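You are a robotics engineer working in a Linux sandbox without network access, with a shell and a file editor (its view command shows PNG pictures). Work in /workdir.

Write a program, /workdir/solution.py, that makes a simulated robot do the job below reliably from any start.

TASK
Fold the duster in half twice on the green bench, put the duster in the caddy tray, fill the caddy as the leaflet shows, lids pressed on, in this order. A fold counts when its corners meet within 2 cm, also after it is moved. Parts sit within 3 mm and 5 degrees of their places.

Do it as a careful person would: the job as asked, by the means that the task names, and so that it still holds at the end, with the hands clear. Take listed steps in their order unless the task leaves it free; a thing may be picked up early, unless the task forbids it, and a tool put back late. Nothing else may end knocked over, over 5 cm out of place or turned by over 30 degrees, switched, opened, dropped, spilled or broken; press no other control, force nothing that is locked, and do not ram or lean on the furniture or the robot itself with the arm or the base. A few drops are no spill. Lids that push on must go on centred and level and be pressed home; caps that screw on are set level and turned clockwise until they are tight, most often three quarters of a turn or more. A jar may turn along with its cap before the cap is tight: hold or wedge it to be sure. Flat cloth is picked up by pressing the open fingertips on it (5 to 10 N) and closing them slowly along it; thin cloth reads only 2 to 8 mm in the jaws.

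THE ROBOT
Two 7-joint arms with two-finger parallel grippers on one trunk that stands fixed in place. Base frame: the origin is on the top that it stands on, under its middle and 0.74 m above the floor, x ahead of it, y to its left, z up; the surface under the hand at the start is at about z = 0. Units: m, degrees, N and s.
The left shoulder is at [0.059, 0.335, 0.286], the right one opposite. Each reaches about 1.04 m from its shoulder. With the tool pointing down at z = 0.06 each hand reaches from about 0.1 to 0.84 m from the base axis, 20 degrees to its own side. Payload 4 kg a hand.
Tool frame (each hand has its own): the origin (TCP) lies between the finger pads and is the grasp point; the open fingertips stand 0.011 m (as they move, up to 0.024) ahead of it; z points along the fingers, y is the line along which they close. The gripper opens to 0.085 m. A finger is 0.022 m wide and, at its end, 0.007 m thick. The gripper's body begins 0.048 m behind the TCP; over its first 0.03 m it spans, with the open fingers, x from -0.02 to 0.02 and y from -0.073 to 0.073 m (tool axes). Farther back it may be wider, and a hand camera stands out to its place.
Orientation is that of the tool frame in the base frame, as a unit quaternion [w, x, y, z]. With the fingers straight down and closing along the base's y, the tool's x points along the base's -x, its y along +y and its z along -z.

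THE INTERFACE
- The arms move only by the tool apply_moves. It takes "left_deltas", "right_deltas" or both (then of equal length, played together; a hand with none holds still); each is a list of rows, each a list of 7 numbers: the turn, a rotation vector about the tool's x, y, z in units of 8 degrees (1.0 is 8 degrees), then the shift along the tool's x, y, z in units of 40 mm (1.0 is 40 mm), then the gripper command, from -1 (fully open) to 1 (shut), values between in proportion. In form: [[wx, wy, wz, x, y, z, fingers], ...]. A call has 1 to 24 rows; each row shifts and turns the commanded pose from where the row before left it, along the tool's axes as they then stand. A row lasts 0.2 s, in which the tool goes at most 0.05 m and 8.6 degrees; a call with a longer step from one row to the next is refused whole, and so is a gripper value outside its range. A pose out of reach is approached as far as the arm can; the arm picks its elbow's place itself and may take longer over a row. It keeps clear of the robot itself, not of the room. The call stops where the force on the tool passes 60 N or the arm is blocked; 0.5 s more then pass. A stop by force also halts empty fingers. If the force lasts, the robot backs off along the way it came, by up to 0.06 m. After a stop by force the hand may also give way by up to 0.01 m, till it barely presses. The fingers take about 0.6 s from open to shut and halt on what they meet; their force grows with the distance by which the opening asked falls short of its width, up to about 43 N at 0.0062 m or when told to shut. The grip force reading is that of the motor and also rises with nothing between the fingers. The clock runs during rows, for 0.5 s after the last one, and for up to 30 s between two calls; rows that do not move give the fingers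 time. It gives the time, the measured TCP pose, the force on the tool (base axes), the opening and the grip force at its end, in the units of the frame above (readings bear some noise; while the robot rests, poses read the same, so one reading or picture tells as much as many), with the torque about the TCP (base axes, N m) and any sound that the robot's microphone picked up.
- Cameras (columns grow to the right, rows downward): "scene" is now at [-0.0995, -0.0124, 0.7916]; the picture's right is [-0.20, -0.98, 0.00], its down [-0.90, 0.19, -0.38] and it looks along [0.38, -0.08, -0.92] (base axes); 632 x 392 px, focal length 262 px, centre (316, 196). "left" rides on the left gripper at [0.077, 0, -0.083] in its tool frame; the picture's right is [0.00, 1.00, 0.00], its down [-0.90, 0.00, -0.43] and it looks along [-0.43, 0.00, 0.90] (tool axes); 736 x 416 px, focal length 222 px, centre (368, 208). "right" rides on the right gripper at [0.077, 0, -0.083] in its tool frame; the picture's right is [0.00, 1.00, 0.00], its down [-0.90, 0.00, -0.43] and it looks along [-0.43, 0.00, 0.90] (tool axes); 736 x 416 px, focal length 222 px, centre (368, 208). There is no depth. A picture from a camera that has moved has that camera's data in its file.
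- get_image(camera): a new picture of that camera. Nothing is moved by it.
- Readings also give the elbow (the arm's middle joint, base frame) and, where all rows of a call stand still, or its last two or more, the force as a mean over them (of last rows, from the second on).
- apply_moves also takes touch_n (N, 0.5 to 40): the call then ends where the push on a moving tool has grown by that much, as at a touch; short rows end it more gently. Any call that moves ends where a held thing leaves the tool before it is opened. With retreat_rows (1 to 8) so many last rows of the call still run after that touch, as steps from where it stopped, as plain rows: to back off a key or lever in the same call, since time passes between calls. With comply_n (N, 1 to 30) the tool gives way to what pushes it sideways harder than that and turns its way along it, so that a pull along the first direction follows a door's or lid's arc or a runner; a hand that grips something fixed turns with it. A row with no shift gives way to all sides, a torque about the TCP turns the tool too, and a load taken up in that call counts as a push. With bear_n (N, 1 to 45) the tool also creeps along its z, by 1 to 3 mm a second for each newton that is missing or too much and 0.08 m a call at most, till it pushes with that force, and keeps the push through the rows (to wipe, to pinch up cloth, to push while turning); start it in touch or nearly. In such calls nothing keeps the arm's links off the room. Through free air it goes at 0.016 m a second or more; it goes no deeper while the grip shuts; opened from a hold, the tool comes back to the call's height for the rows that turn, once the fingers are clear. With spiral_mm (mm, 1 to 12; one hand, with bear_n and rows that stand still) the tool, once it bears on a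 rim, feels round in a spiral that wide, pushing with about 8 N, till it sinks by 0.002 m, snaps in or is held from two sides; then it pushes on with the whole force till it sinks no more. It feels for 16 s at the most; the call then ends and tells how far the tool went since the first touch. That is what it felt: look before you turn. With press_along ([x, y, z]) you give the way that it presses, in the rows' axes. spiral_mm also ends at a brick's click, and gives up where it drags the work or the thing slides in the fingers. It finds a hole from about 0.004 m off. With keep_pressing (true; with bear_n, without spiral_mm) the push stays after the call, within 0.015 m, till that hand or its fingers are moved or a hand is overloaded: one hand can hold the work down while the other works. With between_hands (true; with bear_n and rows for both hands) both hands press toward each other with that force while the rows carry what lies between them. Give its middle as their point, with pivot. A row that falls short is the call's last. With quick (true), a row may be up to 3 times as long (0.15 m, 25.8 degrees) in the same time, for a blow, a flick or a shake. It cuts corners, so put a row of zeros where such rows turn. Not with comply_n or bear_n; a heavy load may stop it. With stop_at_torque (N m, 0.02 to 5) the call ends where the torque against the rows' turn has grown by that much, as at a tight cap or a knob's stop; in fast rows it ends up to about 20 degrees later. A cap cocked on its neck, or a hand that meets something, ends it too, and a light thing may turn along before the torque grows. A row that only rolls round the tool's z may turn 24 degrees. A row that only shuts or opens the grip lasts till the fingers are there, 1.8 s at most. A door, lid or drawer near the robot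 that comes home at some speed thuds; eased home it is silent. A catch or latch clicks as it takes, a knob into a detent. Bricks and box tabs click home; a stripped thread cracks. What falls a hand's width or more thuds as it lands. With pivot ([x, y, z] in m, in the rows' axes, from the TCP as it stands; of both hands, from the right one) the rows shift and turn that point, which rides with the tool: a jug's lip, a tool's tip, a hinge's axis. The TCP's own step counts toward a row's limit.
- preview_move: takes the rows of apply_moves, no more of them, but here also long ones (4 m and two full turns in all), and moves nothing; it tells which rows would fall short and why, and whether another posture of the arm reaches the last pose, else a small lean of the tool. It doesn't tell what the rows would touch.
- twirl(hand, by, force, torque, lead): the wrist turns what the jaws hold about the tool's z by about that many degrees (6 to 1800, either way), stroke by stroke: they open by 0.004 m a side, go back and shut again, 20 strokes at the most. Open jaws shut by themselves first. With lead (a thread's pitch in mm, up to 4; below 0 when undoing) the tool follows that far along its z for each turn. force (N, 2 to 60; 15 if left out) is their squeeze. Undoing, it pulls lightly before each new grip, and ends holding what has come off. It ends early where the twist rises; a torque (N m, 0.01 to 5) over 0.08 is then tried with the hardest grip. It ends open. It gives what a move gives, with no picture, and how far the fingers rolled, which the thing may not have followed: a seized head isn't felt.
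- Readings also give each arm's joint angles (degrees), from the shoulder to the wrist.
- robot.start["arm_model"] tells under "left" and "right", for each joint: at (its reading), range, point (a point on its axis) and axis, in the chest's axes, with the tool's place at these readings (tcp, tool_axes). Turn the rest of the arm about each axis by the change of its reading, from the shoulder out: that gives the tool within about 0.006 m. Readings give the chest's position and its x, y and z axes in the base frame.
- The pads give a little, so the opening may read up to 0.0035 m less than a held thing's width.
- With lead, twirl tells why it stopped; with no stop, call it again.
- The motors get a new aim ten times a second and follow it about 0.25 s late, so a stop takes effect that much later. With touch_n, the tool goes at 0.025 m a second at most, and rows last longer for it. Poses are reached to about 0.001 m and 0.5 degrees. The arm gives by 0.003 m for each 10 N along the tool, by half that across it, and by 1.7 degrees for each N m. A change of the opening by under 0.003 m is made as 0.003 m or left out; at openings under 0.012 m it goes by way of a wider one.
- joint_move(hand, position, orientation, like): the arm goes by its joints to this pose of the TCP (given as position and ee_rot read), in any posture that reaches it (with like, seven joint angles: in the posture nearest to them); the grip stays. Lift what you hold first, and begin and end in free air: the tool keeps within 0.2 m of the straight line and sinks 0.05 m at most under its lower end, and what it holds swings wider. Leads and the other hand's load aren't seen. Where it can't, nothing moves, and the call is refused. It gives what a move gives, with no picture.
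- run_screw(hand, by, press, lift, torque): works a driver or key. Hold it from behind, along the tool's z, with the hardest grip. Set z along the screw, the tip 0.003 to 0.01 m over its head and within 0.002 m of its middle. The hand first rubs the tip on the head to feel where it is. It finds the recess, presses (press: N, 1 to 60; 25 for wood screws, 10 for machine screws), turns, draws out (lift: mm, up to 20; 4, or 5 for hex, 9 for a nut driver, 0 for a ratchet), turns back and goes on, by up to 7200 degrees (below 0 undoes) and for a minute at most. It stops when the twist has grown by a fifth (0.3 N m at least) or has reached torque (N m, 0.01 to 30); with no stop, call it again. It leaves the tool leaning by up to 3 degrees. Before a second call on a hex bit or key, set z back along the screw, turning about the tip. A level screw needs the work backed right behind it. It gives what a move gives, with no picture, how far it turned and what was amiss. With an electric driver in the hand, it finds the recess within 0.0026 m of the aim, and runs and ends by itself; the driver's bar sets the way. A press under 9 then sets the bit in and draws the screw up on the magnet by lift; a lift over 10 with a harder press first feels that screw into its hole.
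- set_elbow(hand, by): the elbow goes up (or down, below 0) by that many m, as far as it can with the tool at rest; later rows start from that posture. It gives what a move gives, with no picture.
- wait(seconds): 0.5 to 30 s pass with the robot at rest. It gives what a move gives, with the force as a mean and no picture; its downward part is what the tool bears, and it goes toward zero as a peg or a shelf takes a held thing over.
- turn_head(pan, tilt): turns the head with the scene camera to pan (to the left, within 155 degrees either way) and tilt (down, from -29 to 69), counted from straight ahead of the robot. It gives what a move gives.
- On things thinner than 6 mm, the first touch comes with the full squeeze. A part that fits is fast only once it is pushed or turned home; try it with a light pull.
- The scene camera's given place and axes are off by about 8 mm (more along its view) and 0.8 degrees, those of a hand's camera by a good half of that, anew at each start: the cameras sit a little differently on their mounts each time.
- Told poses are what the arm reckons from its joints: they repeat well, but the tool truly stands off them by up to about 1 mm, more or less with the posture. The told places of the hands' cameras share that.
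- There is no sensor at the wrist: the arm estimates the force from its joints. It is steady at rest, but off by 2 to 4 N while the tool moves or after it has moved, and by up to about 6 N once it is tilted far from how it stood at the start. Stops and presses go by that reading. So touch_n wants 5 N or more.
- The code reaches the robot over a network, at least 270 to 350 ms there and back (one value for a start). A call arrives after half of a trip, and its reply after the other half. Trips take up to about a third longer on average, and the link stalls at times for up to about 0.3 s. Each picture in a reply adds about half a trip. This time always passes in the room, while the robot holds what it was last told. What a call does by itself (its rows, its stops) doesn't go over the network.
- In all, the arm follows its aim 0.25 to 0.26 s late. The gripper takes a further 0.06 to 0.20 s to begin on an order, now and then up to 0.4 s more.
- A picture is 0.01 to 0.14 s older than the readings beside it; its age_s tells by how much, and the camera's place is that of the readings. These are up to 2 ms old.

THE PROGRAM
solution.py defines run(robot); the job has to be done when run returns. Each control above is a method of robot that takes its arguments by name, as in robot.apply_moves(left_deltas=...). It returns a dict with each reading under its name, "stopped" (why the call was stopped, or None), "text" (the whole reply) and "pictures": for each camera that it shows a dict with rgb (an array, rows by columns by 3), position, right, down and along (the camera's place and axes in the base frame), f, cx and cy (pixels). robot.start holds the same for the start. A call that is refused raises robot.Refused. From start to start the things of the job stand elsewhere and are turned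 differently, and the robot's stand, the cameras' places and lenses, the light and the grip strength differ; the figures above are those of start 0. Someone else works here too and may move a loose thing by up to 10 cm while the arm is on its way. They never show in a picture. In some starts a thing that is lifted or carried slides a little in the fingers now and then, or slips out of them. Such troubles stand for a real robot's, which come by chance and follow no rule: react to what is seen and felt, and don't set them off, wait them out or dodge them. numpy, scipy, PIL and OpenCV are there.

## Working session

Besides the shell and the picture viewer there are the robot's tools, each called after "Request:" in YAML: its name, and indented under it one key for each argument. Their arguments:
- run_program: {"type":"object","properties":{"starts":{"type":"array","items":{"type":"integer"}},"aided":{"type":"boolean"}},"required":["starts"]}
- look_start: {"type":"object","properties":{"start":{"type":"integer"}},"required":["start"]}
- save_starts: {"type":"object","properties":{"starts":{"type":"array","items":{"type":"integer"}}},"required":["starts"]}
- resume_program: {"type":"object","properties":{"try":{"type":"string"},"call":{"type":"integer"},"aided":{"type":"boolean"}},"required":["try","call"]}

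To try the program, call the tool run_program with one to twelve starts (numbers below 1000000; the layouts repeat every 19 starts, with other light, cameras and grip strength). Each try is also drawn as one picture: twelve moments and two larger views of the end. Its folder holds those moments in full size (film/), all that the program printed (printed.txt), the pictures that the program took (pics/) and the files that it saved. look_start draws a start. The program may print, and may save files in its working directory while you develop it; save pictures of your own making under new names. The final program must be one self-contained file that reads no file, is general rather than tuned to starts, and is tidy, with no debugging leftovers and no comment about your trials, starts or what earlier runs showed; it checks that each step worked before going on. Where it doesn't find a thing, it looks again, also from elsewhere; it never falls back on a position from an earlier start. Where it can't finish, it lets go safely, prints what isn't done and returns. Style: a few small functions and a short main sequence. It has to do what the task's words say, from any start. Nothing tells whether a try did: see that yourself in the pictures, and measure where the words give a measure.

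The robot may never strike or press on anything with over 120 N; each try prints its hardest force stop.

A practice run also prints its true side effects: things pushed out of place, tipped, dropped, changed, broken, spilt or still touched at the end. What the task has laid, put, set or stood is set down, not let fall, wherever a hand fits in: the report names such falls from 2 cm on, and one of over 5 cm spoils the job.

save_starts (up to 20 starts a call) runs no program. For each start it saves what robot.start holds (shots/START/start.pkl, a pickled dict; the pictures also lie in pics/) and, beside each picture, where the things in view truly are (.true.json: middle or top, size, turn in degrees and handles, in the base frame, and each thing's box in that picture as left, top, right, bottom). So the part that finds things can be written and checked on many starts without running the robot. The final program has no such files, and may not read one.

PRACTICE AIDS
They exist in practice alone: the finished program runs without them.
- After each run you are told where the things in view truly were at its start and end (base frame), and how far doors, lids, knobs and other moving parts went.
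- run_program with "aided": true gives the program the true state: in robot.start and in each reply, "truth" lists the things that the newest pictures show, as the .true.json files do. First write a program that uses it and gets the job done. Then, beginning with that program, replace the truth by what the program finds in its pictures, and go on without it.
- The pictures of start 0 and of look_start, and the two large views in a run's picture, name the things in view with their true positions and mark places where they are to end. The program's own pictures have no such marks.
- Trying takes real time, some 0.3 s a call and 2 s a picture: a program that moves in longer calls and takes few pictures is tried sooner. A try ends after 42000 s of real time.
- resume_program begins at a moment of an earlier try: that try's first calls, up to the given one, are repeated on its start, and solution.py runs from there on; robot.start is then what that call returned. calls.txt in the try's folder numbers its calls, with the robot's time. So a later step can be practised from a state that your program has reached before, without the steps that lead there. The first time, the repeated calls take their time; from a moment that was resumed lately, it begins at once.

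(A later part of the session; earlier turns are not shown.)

View /workdir/v/a.png

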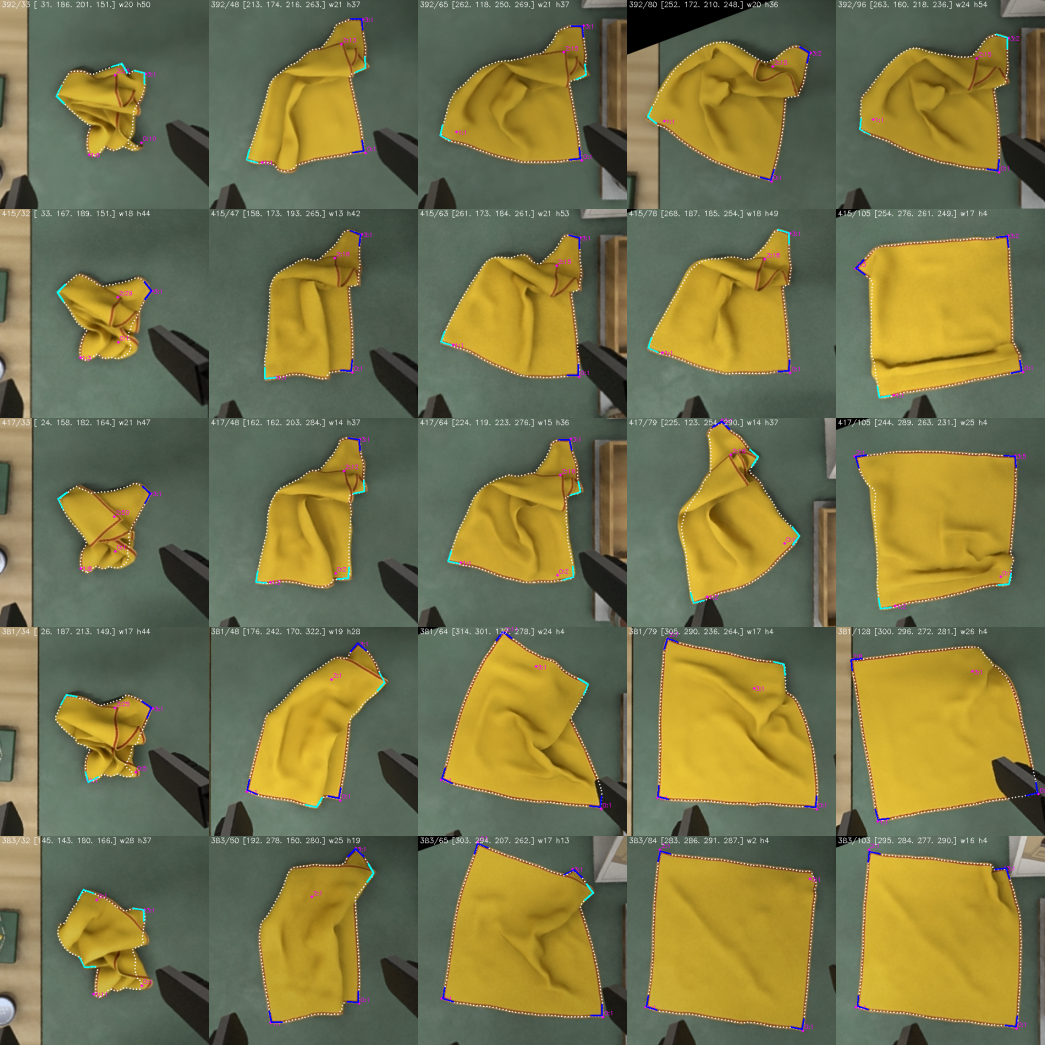

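```bash
cd /workdir && wc -l src/*.py && cat src/85_cloth.py
```

```text
   120 src/10_geom.py
   117 src/20_arm.py
   252 src/30_rig.py
   117 src/40_see.py
   141 src/45_shape.py
    83 src/50_caddy.py
   157 src/55_parts.py
   157 src/60_plan.py
   176 src/70_fill.py
   205 src/80_cloth_see.py
   427 src/85_cloth.py
    66 src/90_main.py
  2018 total


# ---------------------------------------------------------------- handling the duster

TRAY = np.array([0, 0.079, 0.018])    # the middle of the tray's floor on the caddy


def beside(rig, x, y):
    """A place on the bench: x ahead of the robot, y to the left of the caddy's middle."""
    return np.array([x, rig.room.board[1, 3] + y, 0])


def on_bench(rig, view):
    return ground(rig, view.middle[None])[0] == 0


def over_tray(rig, points):
    return (np.abs(apply(inv(rig.room.caddy), points) - TRAY)[..., :2] < 0.108).all()


def stand_back(rig, y):
    rig.travel("right", pose(apply(rig.room.board, (-0.04, y, 0.2)), downward(-120)))


def stand_aside(rig):
    rig.travel("left", pose(beside(rig, 0.42, 0.5) + 0.25 * Z, downward(250, 25)))


def overview(rig, middle):
    """Look at the whole duster from two places above it."""
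    stand_back(rig, min(0.05, middle[1] - rig.room.board[1, 3] - 0.33))
    rig.jaws({"left": FULL_OPEN})
    for _ in range(3):
        spots = [level(middle, 0.25) + (-0.025, y, 0) for y in (-0.06, 0.06)]
        pictures = []
        for spot in sorted(spots, key=lambda spot: norm(spot - rig.tool("left")[:3, 3])):
            rig.travel("left", pose(spot.clip((0.3, -1, 0), (0.48, 1, 1)), downward(200, -15)))
            pictures.append(look(rig, "left"))
        view = TopView(pictures, middle)
        if over_tray(rig, view.middle):
            view = TopView(pictures, middle, height=0.022)
        if view.whole:
            return view
        middle = view.middle
    raise Trouble("the duster is partly hidden")


def holding(rig, holds, square=False):
    """Poses for a series of holds. The hands keep their slants, so they do not twist the cloth that they grip."""
    stances, shortfall = rig.stances(holds, square)
    if shortfall > 0.015:
        raise NoRoom("the hands have no room there")
    return stances


def upright(rig, tips, yaws, square=False):
    """The poses that put the fingertips of the left hand, or of both, on these points from above."""
    return holding(rig, [{hand: (tip, yaw, 0, 0) for hand, tip, yaw in zip(HANDS, tips, yaws)}], square)[0]


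def abreast(middle, height, line, close, tilt=0):
    """A hold for both hands at the ends of a line from the right one to the left one. Close together, both cameras stand outside.

    A tilt moves the wrists to the right of that line."""
    left, right = level(middle, height) + np.outer([0.5, -0.5], line)
    if close:
        return {"left": (left, bearing(line) + 180, 6, -tilt), "right": (right, bearing(line), 6, tilt)}
    return {"left": (left, bearing(line) + 180, 3, -tilt), "right": (right, bearing(line) + 180, -3, -tilt)}


def tips_of(rig, hands=HANDS):
    return np.array([apply(rig.tool(h), Z * fingertip(0)) for h in hands])


def carry(rig, stances, speed=0.1):
    """Move through these poses, and make sure that the cloth is still held."""
    rig.glide({h: [s[h] for s in stances] for h in stances[0]}, speed)
    if min(rig.width(h) for h in stances[0]) < 0.0008:
        raise Trouble("the duster is not in the fingers")


def come_down(rig, view, grips, onward, opening):
    """Bring the fingertips down on the cloth, unless it has moved since it was seen."""
    low = {h: shifted(f, Z * (0.005 + 0.011 * abs(f[2, 0]))) for h, f in grips.items()}
    rig.jaws(dict.fromkeys(grips, min(opening, 0.025)))
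    apart = {h: 0.03 * unit(level(f[:3, 3] - np.mean(list(grips.values()), axis=0)[:3, 3])) for h, f in grips.items()}
    rig.line_up({h: [shifted(low[h], 0.05 * Z + apart[h]), low[h], *(s[h] for s in onward)] for h in grips})
    hand = min(grips)
    close = TopView([look(rig, hand)], apply(grips[hand], Z * fingertip(0)), 0.04)
    agreement = np.mean((view.at(view.mask, close.points(np.argwhere(close.seen))) > 0.5) == close.mask[close.seen])
    log('  agree', round(agreement, 2))
    if agreement < 0.75:
        raise Trouble("the duster has moved")
    rig.jaws(dict.fromkeys(grips, opening))
    rig.glide({h: [low[h] @ pose(Z * (fingertip(0) - fingertip(opening)))] for h in grips}, 0.08)


def rub(rig, hands, opening, force, goals=None):
    """Press the fingertips on the cloth and close or open them slowly along it; the hands may meanwhile move to given poses."""
    start, count = rig.command(hands[0]), round(abs(rig.opening[hands[0]] - opening) / 0.0045)
    rig.opening.update(dict.fromkeys(hands, opening))
    rows = {h: np.c_[np.zeros((count + 4, 6)), np.pad(np.linspace(start, rig.command(h), count), (3, 1), "edge")] for h in hands}
    for hand in goals or ():
        move = inv(rig.tool(hand)) @ goals[hand]
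        rows[hand][4:-1, :6] = np.r_[Rotation.from_matrix(move[:3, :3]).as_rotvec(degrees=True) / 8, move[:3, 3] / 0.04] / (count - 1)
    with suppress(Slipped):    # layers that shift between the fingers
        rig.play(rows, bear_n=force)


def shut_on(rig, hands, force, goals=None):
    rub(rig, hands, 0, force, goals)
    rig.play(dict.fromkeys(hands, [[0] * 6 + [1]]))
    log('  shut', rig.robot.n, [(rig.width(h), round(angle_between(rig.tool(h)[:3, 2], -Z))) for h in hands])
    if min(rig.width(h) for h in hands) < 0.0008:
        raise Trouble("the fingers closed on nothing")


def on_top(rig, hands, force):
    """The reading at which hands that now touch nothing will press with this force."""
    return force + max(0, *(-rig.force(h) @ rig.tool(h)[:3, 2] for h in hands))


def pinch(rig, view, grips, onward):
    """Bring the open fingertips down to the cloth and take hold of it."""
    come_down(rig, view, grips, onward, 0.045)
    shut_on(rig, list(grips), 8)
    cnote(rig, 'pinched', grips)


def release(rig, stances, opening=0.016):
    """Open the fingers a little and move them off the cloth through these poses."""
    rig.jaws(dict.fromkeys(stances[0], opening), 3)
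    try:
        rig.glide({h: [s[h] for s in stances] for h in stances[0]}, 0.05)
    except Slipped:    # cloth that still leant on a finger
        rig.glide({h: [s[h] for s in stances[-2:]] for h in stances[0]}, 0.05)


def stepped(stance, *steps):
    return [{hand: shifted(frame, step) for hand, frame in stance.items()} for step in steps]


def drag_along(rig, view, spot, goal):
    """Press the shut fingertips on the cloth and draw it along the bench."""
    if ground(rig, spot[None])[0] > 0:
        raise NoRoom("that part of the duster is not on the bench")
    yaw = (bearing(spot - view.middle) - 35) % 180 + 125
    start, end = (upright(rig, [level(p, 0.001)], [yaw]) for p in (spot, goal))
    come_down(rig, view, start, [end], 0)
    rig.play({"left": [[0] * 6 + [1]] * 6}, bear_n=8)
    rig.glide({"left": [end["left"]]}, 0.09, bear_n=8)
    cnote(rig, 'slid', ['left'])
    rig.glide({"left": [shifted(rig.tool("left"), 0.07 * Z)]}, 0.08)


def draw_out(rig, view):
    """Draw the duster along by a corner, which pulls out what lies loose or trails under it. A heap is drawn away from the robot."""
    goals = [beside(rig, *place) for place in ((0.65, 0.35), (0.65, 0.56), (0.28, 0.56), (0.26, 0.35), (0.28, 0.23), (0.42, 0.23))]
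    choices = [(corner, goal, 1.6 if corner.hemmed else 0.6 + 0.4 * view.hemmed_at(corner.point)) for corner in view.corners for goal in goals]
    choices += [(view.corner_towards(unit(level(goal - view.middle))), goal, 0.3) for goal in goals]
    choices += [(corner, (corner.point + 0.12 * unit(corner.point - view.middle)).clip(beside(rig, 0.25, 0.215), beside(rig, 0.66, 0.58)), 1.6)
                for corner in view.corners if corner.hemmed and view.open]

    def promise(corner, goal, worth):
        way = level(goal - corner.point)
        outward = np.interp(angle_between(way, corner.point - view.middle), [50 + 30 * view.heaped, 90], [1, 0])
        loose = 5 + 1000 * view.slack(corner) if view.open else 50 + 300 * view.heaped * unit(way)[0]
        return worth * outward * (loose + np.maximum(-view.folds() @ unit(way), 0).sum()) * min(norm(way), 0.24)

    for corner, goal, _ in sorted(choices, key=lambda choice: -promise(*choice))[:12]:
        with suppress(NoRoom):
            log('  drag', mm(corner.point[:2] - beside(rig, 0, 0)[:2]), mm(goal[:2] - beside(rig, 0, 0)[:2]))
            drag_along(rig, view, corner.point + 0.014 * unit(corner.sides.sum(axis=0)), goal)
            return level(goal) + 0.13 * unit(level(view.middle - goal))
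    raise NoRoom("the duster is out of reach")


def hang(rig, view):
    """Lift the duster where the fingers have most room, till it falls open, and trail it onto the bench."""
    spots = view.points(np.argwhere(grown(view.mask, -12))[::50])
    spot = spots[np.argmax(rig.gaps(spots[:, None] * [1, 1, 0] + 0.05 * Z, 0).clip(max=0.045) - 0.02 * norm(beside(rig, 0.3, 0.4) - spots))]
    spot = level(spot, ground(rig, spot[None])[0] + 0.04)
    trail = [(beside(rig, x, 0.41) + z * Z, 270, 0, 0) for x, z in ((0.26, 0.39), (0.27, 0.335), (0.56, 0.04), (0.6, 0.012))]
    above, *moves = (holding(rig, [{"left": hold}])[0] for hold in [(spot, 200, 0, 0), (level(spot, 0.15), 200, 0, 0), *trail])
    rig.jaws({"left": 0.035})
    rig.travel("left", above["left"], *(move["left"] for move in moves))
    rig.glide({"left": [shifted(above["left"], -0.055 * Z)]}, 0.015, touch_n=6)
    shut_on(rig, ["left"], 7)
    log('ACT H' + mm([rig.width('left') * 10]))
    carry(rig, moves[:2], 0.15)
    carry(rig, moves[2:], 0.12)
    release(rig, stepped(moves[-1], 0.06 * Z), 0.025)
    return beside(rig, 0.46, 0.4)


def edge_pairs(view, fussy):
    """Pairs of corners or of other points on one edge, for the left and the right hand. The best come first."""
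    ends, pairs = [c for c in view.corners if c.hemmed], []
    if not (fussy and view.heaped):
        ends += view.hem_ends()
    for left, right in itertools.permutations(ends, 2):
        line, whole = left.point - right.point, left.hemmed and right.hemmed
        (a, a_in), (b, b_in) = left.sides_by(-line), right.sides_by(line)
        if (0.115 + 0.015 * fussy < norm(line) < 0.31 and -10 < bearing(line) < 150 and max(angle_between([a, -b], -line)) < 40
                and a_in @ b_in > 0 and (whole or view.one_hem(left.point, right.point))):
            if (plain := view.plain(left, a, a_in) and view.plain(right, b, b_in)) or not fussy:
                pairs.append((abs(bearing(line) - 90) / 100 - 0.2 * a_in[0] - 2 * plain - whole - 6 * norm(line), left, right))
    return [pair[1:] for pair in sorted(pairs, key=lambda pair: pair[0])[:10]]


def stretch(rig, held, widest):
    """Part the hands until the cloth between them is taut; gives a span that is just short of that."""
    if not rig.glide({h: [frame] for h, frame in held(widest).items()}, 0.02, touch_n=7):
        return widest
    span = norm(np.subtract(*tips_of(rig))) - 0.008
    carry(rig, [held(span)])
    return span


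def smooth_out(rig, way):
    """Open the pinches on the bench, so that the fingertips wipe them flat."""
    rub(rig, HANDS, 0.045, on_top(rig, HANDS, 4), {h: shifted(rig.tool(h), 0.022 * way) for h in HANDS})
    with suppress(Slipped):
        rig.glide({h: [shifted(rig.tool(h), 0.02 * Z)] for h in HANDS}, 0.05)
    rig.glide({h: [raised(rig.tool(h), 0.085)] for h in HANDS}, 0.08)


def spread(rig, view, left, right):
    """Hang the duster up by two points near one edge, and lay it out flat.

    If it is tucked under, it is laid on its other face, where the tucks fall open.
    Otherwise the hands go back a little at the end, so that the edge falls forward."""
    line, over = left.point - right.point, view.tucked_under
    sides = np.array([left.sides_by(-line), right.sides_by(line)])
    tips = np.array([level(left.point), level(right.point)]) + 0.02 * sides[:, 0] + 0.045 * sides[:, 1]
    whole, close, first = left.hemmed and right.hemmed, norm(tips[0] - tips[1]) < 0.125, norm(tips[0] - tips[1])
    first, widest = np.clip(first, 0.15 * whole, 0.244), 0.244
    yaws = np.array([bearing(line) + (bearing(side) - bearing(line) + 90) % 180 + 90 for side in sides[:, 0]]) - [0, 180 * close]
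    way = heading(5 + 180 * over) * np.sign(np.cross(line, sides[:, 1].sum(axis=0))[2])
    start = np.minimum(beside(rig, 0.44, 0.455), (1, 0.305, 0)) - 0.195 * way
    landing = [(0.275, 0.03), (0.28, 0.012)] if over else [(0.275, 0.042), (0.272, 0.03), (0.247, 0.006)]

    def held(span, *path):
        return holding(rig, [abreast(start + gone * way, height, span * heading(95), close) for gone, height in path], square=len(path) > 1)

    def top(span):
        return held(span, (0, 0.282))[0]

    def down(span):
        return [*(held(span, point)[0] for point in ((0.005, 0.242), (0.04, 0.217), (0.08, 0.187))), *held(span, (0.235, 0.055), *landing)]

    midway = holding(rig, [abreast((tips.mean(axis=0) + start) / 2, 0.19, first * unit(unit(line) + Y), close)])[0]
    up = [upright(rig, tips + 0.04 * Z, yaws), midway, top(first)]
    onward = [*up, top(widest), *down(widest), *stepped(down(widest)[-1], 0.025 * way)]
    pinch(rig, view, upright(rig, tips, yaws, square=True), onward)
    log('ACT', ('S' if whole else f's{first * 100:.0f}') + 'F' * over + f"{'+' if way[0] > 0 else '-'}" + mm([rig.width(h) * 10 for h in HANDS]))
    carry(rig, up, 0.12)
    moves = down(stretch(rig, top, widest) if first < widest - 0.01 else widest)
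    cnote(rig, f'up {first:.3f} {way[0]:.0f}', HANDS)
    carry(rig, moves)
    if over:
        release(rig, stepped(moves[-1], 0.02 * way, 0.03 * way + 0.02 * Z, 0.03 * way + 0.07 * Z))
    else:
        smooth_out(rig, way)
    return start + 0.18 * way


def halving(rig, tips, end, angle):
    """Poses that grip the cloth at both ends of a line across its middle, lift it, lay it down on its side, and leave it.

    It lands at a slant and is dragged to its end, so that its layers stay taut."""
    middle, line, back = tips.mean(axis=0), tips[0] - tips[1], heading(angle + 90)
    start, close, turned = end + 0.19 * back, norm(line) < 0.135, norm(line) * heading(angle)
    trail = (0.19, 0.165, 17), (0.18, 0.142, 17), (0.125, 0.12, 17), (0.095, 0.096, 25), (0.04, 0.04, 35), (0, 0.013, 35)
    path = [(middle, 0, line, 0), (middle, 0.05, line, 0), ((middle + start) / 2, 0.17, line, 8),
            (start, 0.17, norm(line) * unit(line + turned), 17), *((end + left * back, height, turned, tilt) for left, height, tilt in trail)]
    grips, *moves = holding(rig, [abreast(*place, close, tilt) for *place, tilt in path], square=True)
    log('  leans', [round(np.degrees(np.arcsin(f[:3, 2] @ unit(line)))) for f in grips.values()])
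    return grips, moves[:4], moves[4:], stepped(moves[-1], -0.022 * back, 0.02 * Z - 0.022 * back, 0.06 * Z)


def lay(rig, up, down, off):
    carry(rig, up)
    cnote(rig, 'hung', HANDS)
    carry(rig, down, 0.08)
    cnote(rig, 'laid', HANDS)
    release(rig, off)


def fold_once(rig, view):
    """Fold the duster in half: pick it up by both ends of its middle line, and lay it down on its side."""
    ends, end = view.middle_line, np.minimum(beside(rig, 0.425, 0.4), (1, 0.243, 0))
    grips, up, down, off = halving(rig, ends + np.outer([-0.02, 0.02], unit(ends[0] - ends[1])), end, 45)
    pinch(rig, view, grips, up + down + off)
    lay(rig, up, down, off)
    return end + 0.06 * heading(120)


def take_both_layers(rig, grips):
    """Pinch the doubled duster at its crease, and lift that to raise both layers into a ridge for the other hand."""
    def move(hand, height):
        rig.glide({hand: [shifted(grips[hand], height * Z)]}, 0.05)

    for hand, opening, least, forces in (("right", 0.045, 0.0022, (7, 10, 10)), ("left", 0.04, 0.0031, (5, 8, 10))):
        for force in forces:
            rig.jaws({hand: opening})
            if hand == "left":
                for step in (("right", 0.03), ("right", 0.003), ("left", 0.005)):
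                    move(*step)
            shut_on(rig, [hand], force := on_top(rig, [hand], force))
            move(hand, 0.015)
            log('  lifted', rig.width(hand))
            if rig.width(hand) >= least:
                break
            log('ACT regrip' + hand[0])
            move(hand, 0.003)
            rub(rig, [hand], opening, force)
            move(hand, 0.04 if hand == "left" else 0.006)
        else:
            raise Trouble("the fingers hold only one layer of the duster")
    cnote(rig, 'pinched', HANDS)


def fold_again(rig, view):
    """Fold the doubled duster across."""
    ends = (view.quad + np.roll(view.quad, -1, axis=0))[np.argsort(view.size)[2:]] / 2
    ends, end = ends[np.argsort(ends @ view.folds().sum(axis=0))], beside(rig, (rig.room.board[0, 3] + 0.39) / 2, 0.31)
    grips, up, down, off = halving(rig, ends + np.outer([-0.025, 0.012], unit(ends[0] - ends[1])), end, 88)
    come_down(rig, view, grips, up + down + off, 0.045)
    rig.glide({"left": [shifted(rig.tool("left"), 0.04 * Z)]}, 0.08)
    take_both_layers(rig, grips)
    lay(rig, up, down, off)
    return end + 0.06 * heading(170)


def stow(rig, view):
    """Draw the folded duster into the tray by the corner at which all its layers are joined."""
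    corner = view.quad[np.argmax(view.quad @ view.folds().sum(axis=0))]
    way = unit(level(corner - view.middle))

    def held(point, height, angle, tilt):
        return {"right": (level(point, height), angle + 270, 0, -tilt)}

    path = (-0.1, 0.175, 0.09, -70, 20), (-0.08, 0.072, 0.09, -62, 25), (0.002, 0.031, 0.06, -34, 28), (0.05, 0.022, 0.031, -38, 25)
    grip, shut, *moves = holding(rig, [held(corner - 0.009 * way, 0, bearing(way), 5), held(corner - 0.027 * way, 0.005, bearing(way), 15),
                                       held(corner, 0.03, bearing(way), 15),
                                       *(held(apply(rig.room.caddy, (x, y, 0)), *rest) for x, y, *rest in path)], square=True)
    off = stepped(moves[-1], 0.008 * heading(-45), 0.012 * heading(-45) + 0.02 * Z, 0.06 * Z)
    stand_aside(rig)
    come_down(rig, view, grip, moves + off, 0.042)
    shut_on(rig, ["right"], 5, shut)
    carry(rig, moves[:3], 0.08)
    carry(rig, moves[3:], 0.07)
    cnote(rig, 'laid', ["right"], 'right')
    release(rig, off)
    return apply(rig.room.caddy, TRAY)


def put_down(rig):
    """Lower whatever the fingers still hold, and let go of it."""
    with suppress(Trouble):
        if hands := [h for h in HANDS if rig.opening[h] == 0 and rig.width(h) > 0.0008]:
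            if (drop := tips_of(rig, hands)[:, 2].min() - 0.012) > 0.003:
                rig.glide({h: [shifted(rig.tool(h), -drop * Z)] for h in hands}, 0.025, touch_n=6)
    for hand in HANDS:
        let_go(rig, hand)


def lift_open(rig, view, afresh):
    """Open the duster by lifting it: by one edge if there is one to be had, and else, to start afresh, by any spot."""
    if on_bench(rig, view) and not afresh:
        for pair in edge_pairs(view, fussy=True) + edge_pairs(view, fussy=False):
            with suppress(NoRoom):
                return spread(rig, view, *pair)
    with suppress(NoRoom):
        return hang(rig, view)
    return draw_out(rig, view)


def flatten_and_fold(rig, view, attempt):
    """Drag the duster about for as long as that opens it further, and fold it once it lies flat. If it will not, lift it."""
    widest, idle = view.area, 0
    while on_bench(rig, view):
        if view.middle_line is not None and view.flaws <= (idle > 2) * (1 + (attempt > 8)):
            with suppress(NoRoom):
                return fold_once(rig, view)
        if idle > (2 if view.open and view.hem_depth < 0.02 else 0):
            break
        with suppress(NoRoom):
            view = overview(rig, draw_out(rig, view))
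            vnote(rig, view)
        widest, idle = max(widest, view.area), 0 if view.area > widest + 0.03 else idle + 1
    return lift_open(rig, view, afresh=attempt % 4 == 3 and not view.open)


def advance(rig, view, attempt):
    """Take the next step with the duster, going by how it lies. Gives where it should be afterwards."""
    if view.layers and on_bench(rig, view):
        with suppress(NoRoom):
            return stow(rig, view) if view.layers == 4 else fold_again(rig, view)
    return flatten_and_fold(rig, view, attempt)


def spot_duster(rig):
    """Roughly where the duster is, by the head's camera."""
    for pan in (None, 25, -25, 60, -60):
        if pan:
            rig.state = rig.robot.turn_head(pan=pan, tilt=66)
        with suppress(Trouble):
            return TopView([look(rig, "scene")], beside(rig, 0.42, 0.1), 0.65).middle
    raise Trouble("the duster is not in view")


def do_duster(rig, middle):
    """Spread the duster, fold it twice and put it in the tray; what is seen to have gone wrong is done again."""
    for attempt in range(24):
        try:
            middle, view = None, overview(rig, spot_duster(rig) if middle is None else middle)
            vnote(rig, view)
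            if view.layers == 4 and over_tray(rig, view.quad):
                return
            middle = advance(rig, view, attempt)
        except Trouble as trouble:
            log('TROUBLE', trouble)
            print(f"duster: {trouble}; trying again")
            put_down(rig)
    raise Trouble("the duster is not folded and in the tray")
```

```bash
cd /workdir && cat src/80_cloth_see.py && cat src/90_main.py
```

```text
# ---------------------------------------------------------------- seeing the duster

SIDE = 0.292
CELL = 0.001


@dataclass
class Corner:
    """A corner of the duster's outline, with the directions of the two sides that leave it."""
    point: np.ndarray
    sides: np.ndarray
    hemmed: bool = False

    def sides_by(self, direction):
        """Its sides, first the hem that runs more nearly in this direction."""
        return self.sides[np.argsort(-self.sides @ direction)] if self.hemmed else self.sides


class TopView:
    """The duster seen from straight above. What is not at the given height shifts between pictures and drops out."""

    def __init__(self, pictures, middle, reach=0.3, height=0.002):
        steps = np.arange(-reach, reach, CELL)
        self.origin = level(middle, height) - [reach, reach, 0]
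        grid = level(middle, height) + np.stack(np.meshgrid(steps, steps, [0], indexing="ij"), -1)[:, :, 0]
        pixels = [p.project(grid) for p in pictures]
        seen = np.array([grown(p.free, -2)[p.cells(px)] for p, px in zip(pictures, pixels)])
        rgb = np.array([sample(cv2.GaussianBlur(p.rgb, (0, 0), 0.5), px) for p, px in zip(pictures, pixels)])
        warmth = np.where(seen, (np.maximum(rgb[..., 0], 1.22 * rgb[..., 1]) + 0.04) / (rgb[..., 2] + 0.04), 9).min(axis=0)
        beside = ndimage.minimum_filter(cv2.blur(warmth, (5, 5)), 13)
        warm = (warmth > np.minimum(1.15 + 0.72 * beside, 2.45)) & grown(grown(warmth > 2.45, -2), 7) & seen.any(axis=0)
        red = rgb @ np.float32([1.67, -2.4, 1.15]) / (rgb[..., 0] + 0.15)    # nothing for any mix of yellow and green
        found = blobs(grown(grown(warm, -1), 1), 600)
        if not found:
            raise Trouble("the duster is not in view")
        self.mask = ndimage.binary_fill_holes(grown(grown(found[0], 4), -4))
        self.whole = np.pad(seen.any(axis=0)[3:-3, 3:-3], 3)[grown(self.mask, 3)].all()
        self.seen = seen.any(axis=0)
        self.flat_hem = np.where(seen, red, 1).min(axis=0)
        self.any_hem = np.where(seen, red, 0).max(axis=0)
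        self.light = np.where(seen, rgb[..., 1] / np.median(rgb[:, self.mask, 1], axis=1)[:, None, None], 9).min(axis=0)
        self.middle = self.points(np.argwhere(self.mask)).mean(axis=0)
        self.area = self.mask.sum() * (CELL / SIDE) ** 2    # as a share of the flat duster's
        self.heaped, self.open = self.area < 0.35, self.area > 0.6
        ring = max(cv2.findContours(self.mask.astype(np.uint8), cv2.RETR_EXTERNAL, cv2.CHAIN_APPROX_NONE)[0], key=len)
        ring = ndimage.gaussian_filter1d(self.points(ring[:, 0, ::-1]), 1.5, axis=0, mode="wrap")
        run = np.r_[0, np.cumsum(norm(np.diff(ring, axis=0)))]
        self.outline = np.transpose([np.interp(np.arange(0, run[-1], CELL), run, column) for column in ring.T])

    def points(self, cells):
        return self.origin + np.c_[cells * CELL, np.zeros(len(cells))]

    def at(self, image, points):
        return sample(image, (points - self.origin)[..., 1::-1] / CELL)

    def corner(self, i, near, far):
        """Where the outline's stretches from near to far cells before and after its point i meet."""
        ends = self.outline[(i + np.array([[near, far], [-near, -far]])) % len(self.outline)]
        sides = unit(ends[:, 1] - ends[:, 0])
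        along = np.linalg.lstsq(sides.T * [1, -1], ends[1, 0] - ends[0, 0], rcond=None)[0]
        return Corner(ends[0, 0] + along[0] * sides[0], sides)

    def corner_towards(self, direction):
        return self.corner(np.argmax(self.outline @ direction), 14, 45)

    @cached_property
    def corners(self):
        """The outline's right-angled corners. A hemmed one is a true corner of the cloth that lies flat on the bench."""
        steps = unit(self.outline - np.roll(self.outline, 12, axis=0))
        bend = np.cross(steps, np.roll(steps, -12, axis=0))[:, 2]
        corners = []
        for i in np.flatnonzero((bend > 0.75) & (bend == ndimage.maximum_filter1d(bend, 25, mode="wrap"))):
            corner = self.corner(i, 5, 19)
            along, depth = np.meshgrid(np.arange(0.005, 0.02, 0.002), np.arange(0.001, 0.006, 0.001))
            hem = [self.at(self.flat_hem, corner.point + along[..., None] * a + depth[..., None] * b).max(axis=0).mean()
                   for a, b in (corner.sides, corner.sides[::-1])]
            hemmed = self.hemmed_at(corner.point) if self.open else min(hem) > max(0.22, 0.65 * max(hem))
            if abs(angle_between(*corner.sides) - 95) < 18 and norm(corner.point - self.outline[i]) < 0.006:
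                corners.append(replace(corner, hemmed=hemmed))
        return corners

    @cached_property
    def quad(self):
        """Where four straight sides fitted to the outline meet: near right, near left, far left and far right."""
        centre, _, angle = cv2.minAreaRect(np.float32(self.outline[:, :2] / CELL))
        local = ((self.outline - level(centre) * CELL) @ turn(Z, (angle + 45) % 90 - 45))[:, :2]
        local /= local.max(axis=0)
        lines = []
        for k, sign in ((1, -1), (0, -1), (1, 1), (0, 1)):
            side = self.outline[(sign * local[:, k] > np.abs(local[:, 1 - k])) & (np.abs(local[:, 1 - k]) < 0.85)]
            dx, dy, x, y = cv2.fitLine(np.float32(side[:, :2] / CELL), cv2.DIST_HUBER, 0, 0.01, 0.01).ravel()
            lines.append(np.cross((x, y, 1), (dx, dy, 0)))
        meetings = np.cross(lines, np.roll(lines, -1, axis=0))
        return meetings / meetings[:, 2:] * [CELL, CELL, 0]

    @property
    def size(self):
        """The lengths of the near, left, far and right side."""
        return norm(np.roll(self.quad, -1, axis=0) - self.quad)

    @property
    def blunt(self):
        """How much each corner falls short of the straight sides."""
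        return norm(self.outline[:, None, :2] - self.quad[:, :2]).min(axis=0)

    @property
    def waviness(self):
        """How far the outline strays from the straight sides, away from the corners."""
        ends = np.roll(self.quad, -1, axis=0)
        off = np.abs(np.cross(unit(ends - self.quad), self.outline[:, None] - ends)[..., 2]).min(axis=1)
        return off[norm(self.outline[:, None] - self.quad).min(axis=1) > 0.03].max(initial=0)

    @cached_property
    def hem_depth(self):
        """How far inside the outline a hem lies at most."""
        depth = ndimage.distance_transform_edt(self.mask)[self.any_hem > 0.25]
        return np.sort(np.r_[np.zeros(20), depth])[-20] * CELL

    @cached_property
    def rim(self):
        """For each millimetre of the outline its outward normal, and whether it shows a hem."""
        normals = np.cross(unit(np.roll(self.outline, -4, axis=0) - np.roll(self.outline, 4, axis=0)), Z)
        hem = np.max([self.at(self.any_hem, self.outline - inset * normals) for inset in np.arange(-0.002, 0.008, 0.001)], axis=0)
        return normals, hem > 0.2

    def hemmed_at(self, point):
        return np.roll(self.rim[1], 19 - np.argmin(norm(self.outline - point)))[:39].mean() > 0.88

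    def folds(self):
        """The normals of those parts of the outline that show no hem."""
        return self.rim[0][~self.rim[1]]

    def slack(self, corner):
        """By how much the distances from a corner to the other true corners miss those of a flat duster."""
        spans = np.array([norm(other.point - corner.point) for other in self.corners if other.hemmed])
        return np.abs(spans[:, None] - SIDE * np.sqrt([0, 1, 2])).min(axis=1).sum() * corner.hemmed

    @property
    def flaws(self):
        """2 if a corner is missing, 1 if the duster is only creased, 0 if it lies quite flat."""
        return 2 if sum(corner.hemmed for corner in self.corners) < 4 else int(self.area < 0.988)

    @property
    def tucked_under(self):
        """Whether the duster lies open, with folds in its outline but no flap on top."""
        return bool(self.open and self.hem_depth < 0.02 and len(self.folds()) > 25)

    def hem_ends(self):
        """Where straight stretches of hem begin along the outline, as if the cloth had corners there."""
        normals, hemmed = self.rim
        for sign in (1, -1):
            ahead = (np.arange(len(hemmed))[:, None] + sign * np.arange(40)) % len(hemmed)
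            outward = unit(normals[ahead].sum(axis=1))
            straight = (hemmed[ahead] & (angle_between(normals[ahead], outward[:, None]) < 35)).mean(axis=1) > 0.85
            for i in np.flatnonzero(straight & ~np.roll(straight, sign)):
                for j in ahead[i, [16, 36]]:
                    yield Corner(self.outline[j], np.array([sign * np.cross(Z, outward[j]), -outward[j]]))

    def one_hem(self, a, b):
        """Whether the outline runs as one hem, fairly straight, between these two of its points."""
        i, j = sorted(np.argmin(norm(self.outline - point)) for point in (a, b))
        between = min(self.rim[1][i:j], np.r_[self.rim[1][j:], self.rim[1][:i]], key=len)
        return between.mean() > 0.8 and norm(a - b) > 0.85 * CELL * len(between)

    def plain(self, corner, along, inward):
        """Whether the cloth shows no other edge or fold where a pinch beside a corner would take it."""
        depths = np.arange(0.014, 0.07, 0.002)[:, None]
        patch = corner.point + depths * inward + np.arange(0.014, 0.03, 0.002)[:, None, None] * along
        beyond = corner.point + depths * inward - (0.005 + 0.25 * depths) * along
        shading = self.at(self.light, patch).mean(axis=0)
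        return (self.at(self.mask, patch).min() > 0.5 and self.at(self.any_hem, patch).max() < 0.25
                and np.abs(shading[3:] - shading[:-3]).max() < 0.07 and not (corner.hemmed and self.at(self.mask, beyond).any()))

    def flat_from(self, edge, sides):
        """Whether a whole edge lies flat, and the sides that leave it in these directions do so to beyond their middles."""
        along, inward, steps = unit(edge[1] - edge[0]), unit(sides.sum(axis=0)), np.linspace(0, 1, 60)[:, None]

        def border(image, inset):
            a, b = edge + inset * (inward + [along, -along])
            return self.at(image, np.concatenate([a + 0.165 * steps * sides[0], b + 0.165 * steps * sides[1], a + steps * (b - a)]))

        hem = np.max([border(self.any_hem, inset) for inset in np.arange(-0.003, 0.009, 0.001)], axis=0)
        shading = self.at(self.light, edge[0] + steps * (edge[1] - edge[0]) + np.arange(0.012, 0.11, 0.002)[:, None, None] * inward)
        return (abs(norm(edge[1] - edge[0]) - SIDE) < 0.012 and np.abs(angle_between(sides, along) - 90).max() < 7
                and border(self.mask, 0.008).min() > 0.5 > border(self.mask, -0.008).max() and np.mean(hem > 0.2) > 0.92
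                and np.median(np.abs(shading[3:] - shading[:-3]).max(axis=0)) < 0.14)

    @cached_property
    def middle_line(self):
        """The ends of the line for the first fold, if one half of the duster lies flat; else None."""
        for edge, other in (self.quad[[[2, 3], [1, 0]]], self.quad[[[1, 0], [2, 3]]]):
            if self.flat_from(edge, unit(other - edge)):
                return edge + SIDE / 2 * unit(other - edge)
        return None

    @cached_property
    def layers(self):
        """2 or 4 if the duster lies neatly folded once or twice; else None."""
        for layers, sizes, short in ((2, (1, 1, 2, 2), 0.021), (4, (1, 1, 1, 1), 0.016)):
            if (self.waviness < 0.012 and self.hem_depth < short
                    and np.abs(np.sort(self.size) - np.multiply(sizes, SIDE / 2) - 0.003).max() < 0.014):
                return layers
        return None


# ---------------------------------------------------------------- the job

def spot_caddy(rig):
    """Roughly where the caddy is, by the head's camera."""
    for pan in (None, -20, 20, -55, 55):
        if pan:
            rig.state = rig.robot.turn_head(pan=pan, tilt=66)
        with suppress(Trouble):
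            return search_station([look(rig, "scene")], (0.42, -0.1, 0), 0.3, 0.012)
    raise Trouble("the caddy is not in view")


def take_bearings(rig, hand, doubt):
    """Look at the caddy from several sides, to learn where it is and how the hand's camera sits. Gives the pictures."""
    for lower in (0, 0.015, -0.02):
        pictures, tools = zip(*[(view(rig, hand, np.subtract(place, (0, 0, lower, 0, 0))), rig.tool(hand)) for place in SURVEY[hand]])
        with suppress(Trouble):
            if doubt > 0.01:
                rig.room.caddy = search_station(pictures, rig.room.caddy[:3, 3], 0.04, 0.004)
            calibrate(rig, hand, pictures, tools, doubt)
            return pictures
    raise Trouble(f"the caddy is not clearly seen by the {hand} hand")


def look_round(rig):
    """Find the caddy, the leaflet and the parts. Gives where the duster is."""
    caddy = spot_caddy(rig)
    rig.room, rig.parts = Room(caddy, caddy), leaflet_parts()
    duster = spot_duster(rig)
    clear_of_shelf = (caddy[0, 3] + 0.02, 1, 1)
    rig.glide({h: [pose(np.minimum(level(rig.tool(h)[:3, 3], 0.24), clear_of_shelf), downward())] for h in HANDS})
    rig.travel("left", pose(beside(rig, 0.4, 0.5) + 0.2 * Z, downward(0, -15)))
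    pictures = take_bearings(rig, "right", 0.02)
    find_leaflet(rig.room, pictures)
    survey(rig, rig.parts, pictures)
    stand_back(rig, -0.3)
    take_bearings(rig, "left", 0.0005)
    rig.travel("left", pose(level(duster, 0.25) - 0.06 * Y, downward(200, -15)))
    return duster


def fill_caddy(rig):
    """Put every part in its place, in the leaflet's order."""
    stand_aside(rig)
    survey(rig, rig.parts, views(rig, SURVEY[HAND]))
    for part in rig.parts:
        fit_part(rig, part)
    let_go(rig, HAND)
    xnote(rig)


def run(robot):
    robot = Spy(robot)  #dev
    rig, left_to_do = Rig(robot), "fold the duster and put it in the tray, fill the caddy"
    try:
        do_duster(rig, look_round(rig))
        left_to_do = "fill the caddy"
        fill_caddy(rig)
        print("The duster lies folded in the tray and the caddy is filled.")
    except Trouble as trouble:
        log('END', trouble)
        put_down(rig)
        print(f"Not done: {left_to_do} ({trouble}).")
    except Exception: import traceback; log('CRASH', traceback.format_exc())  #dev
```

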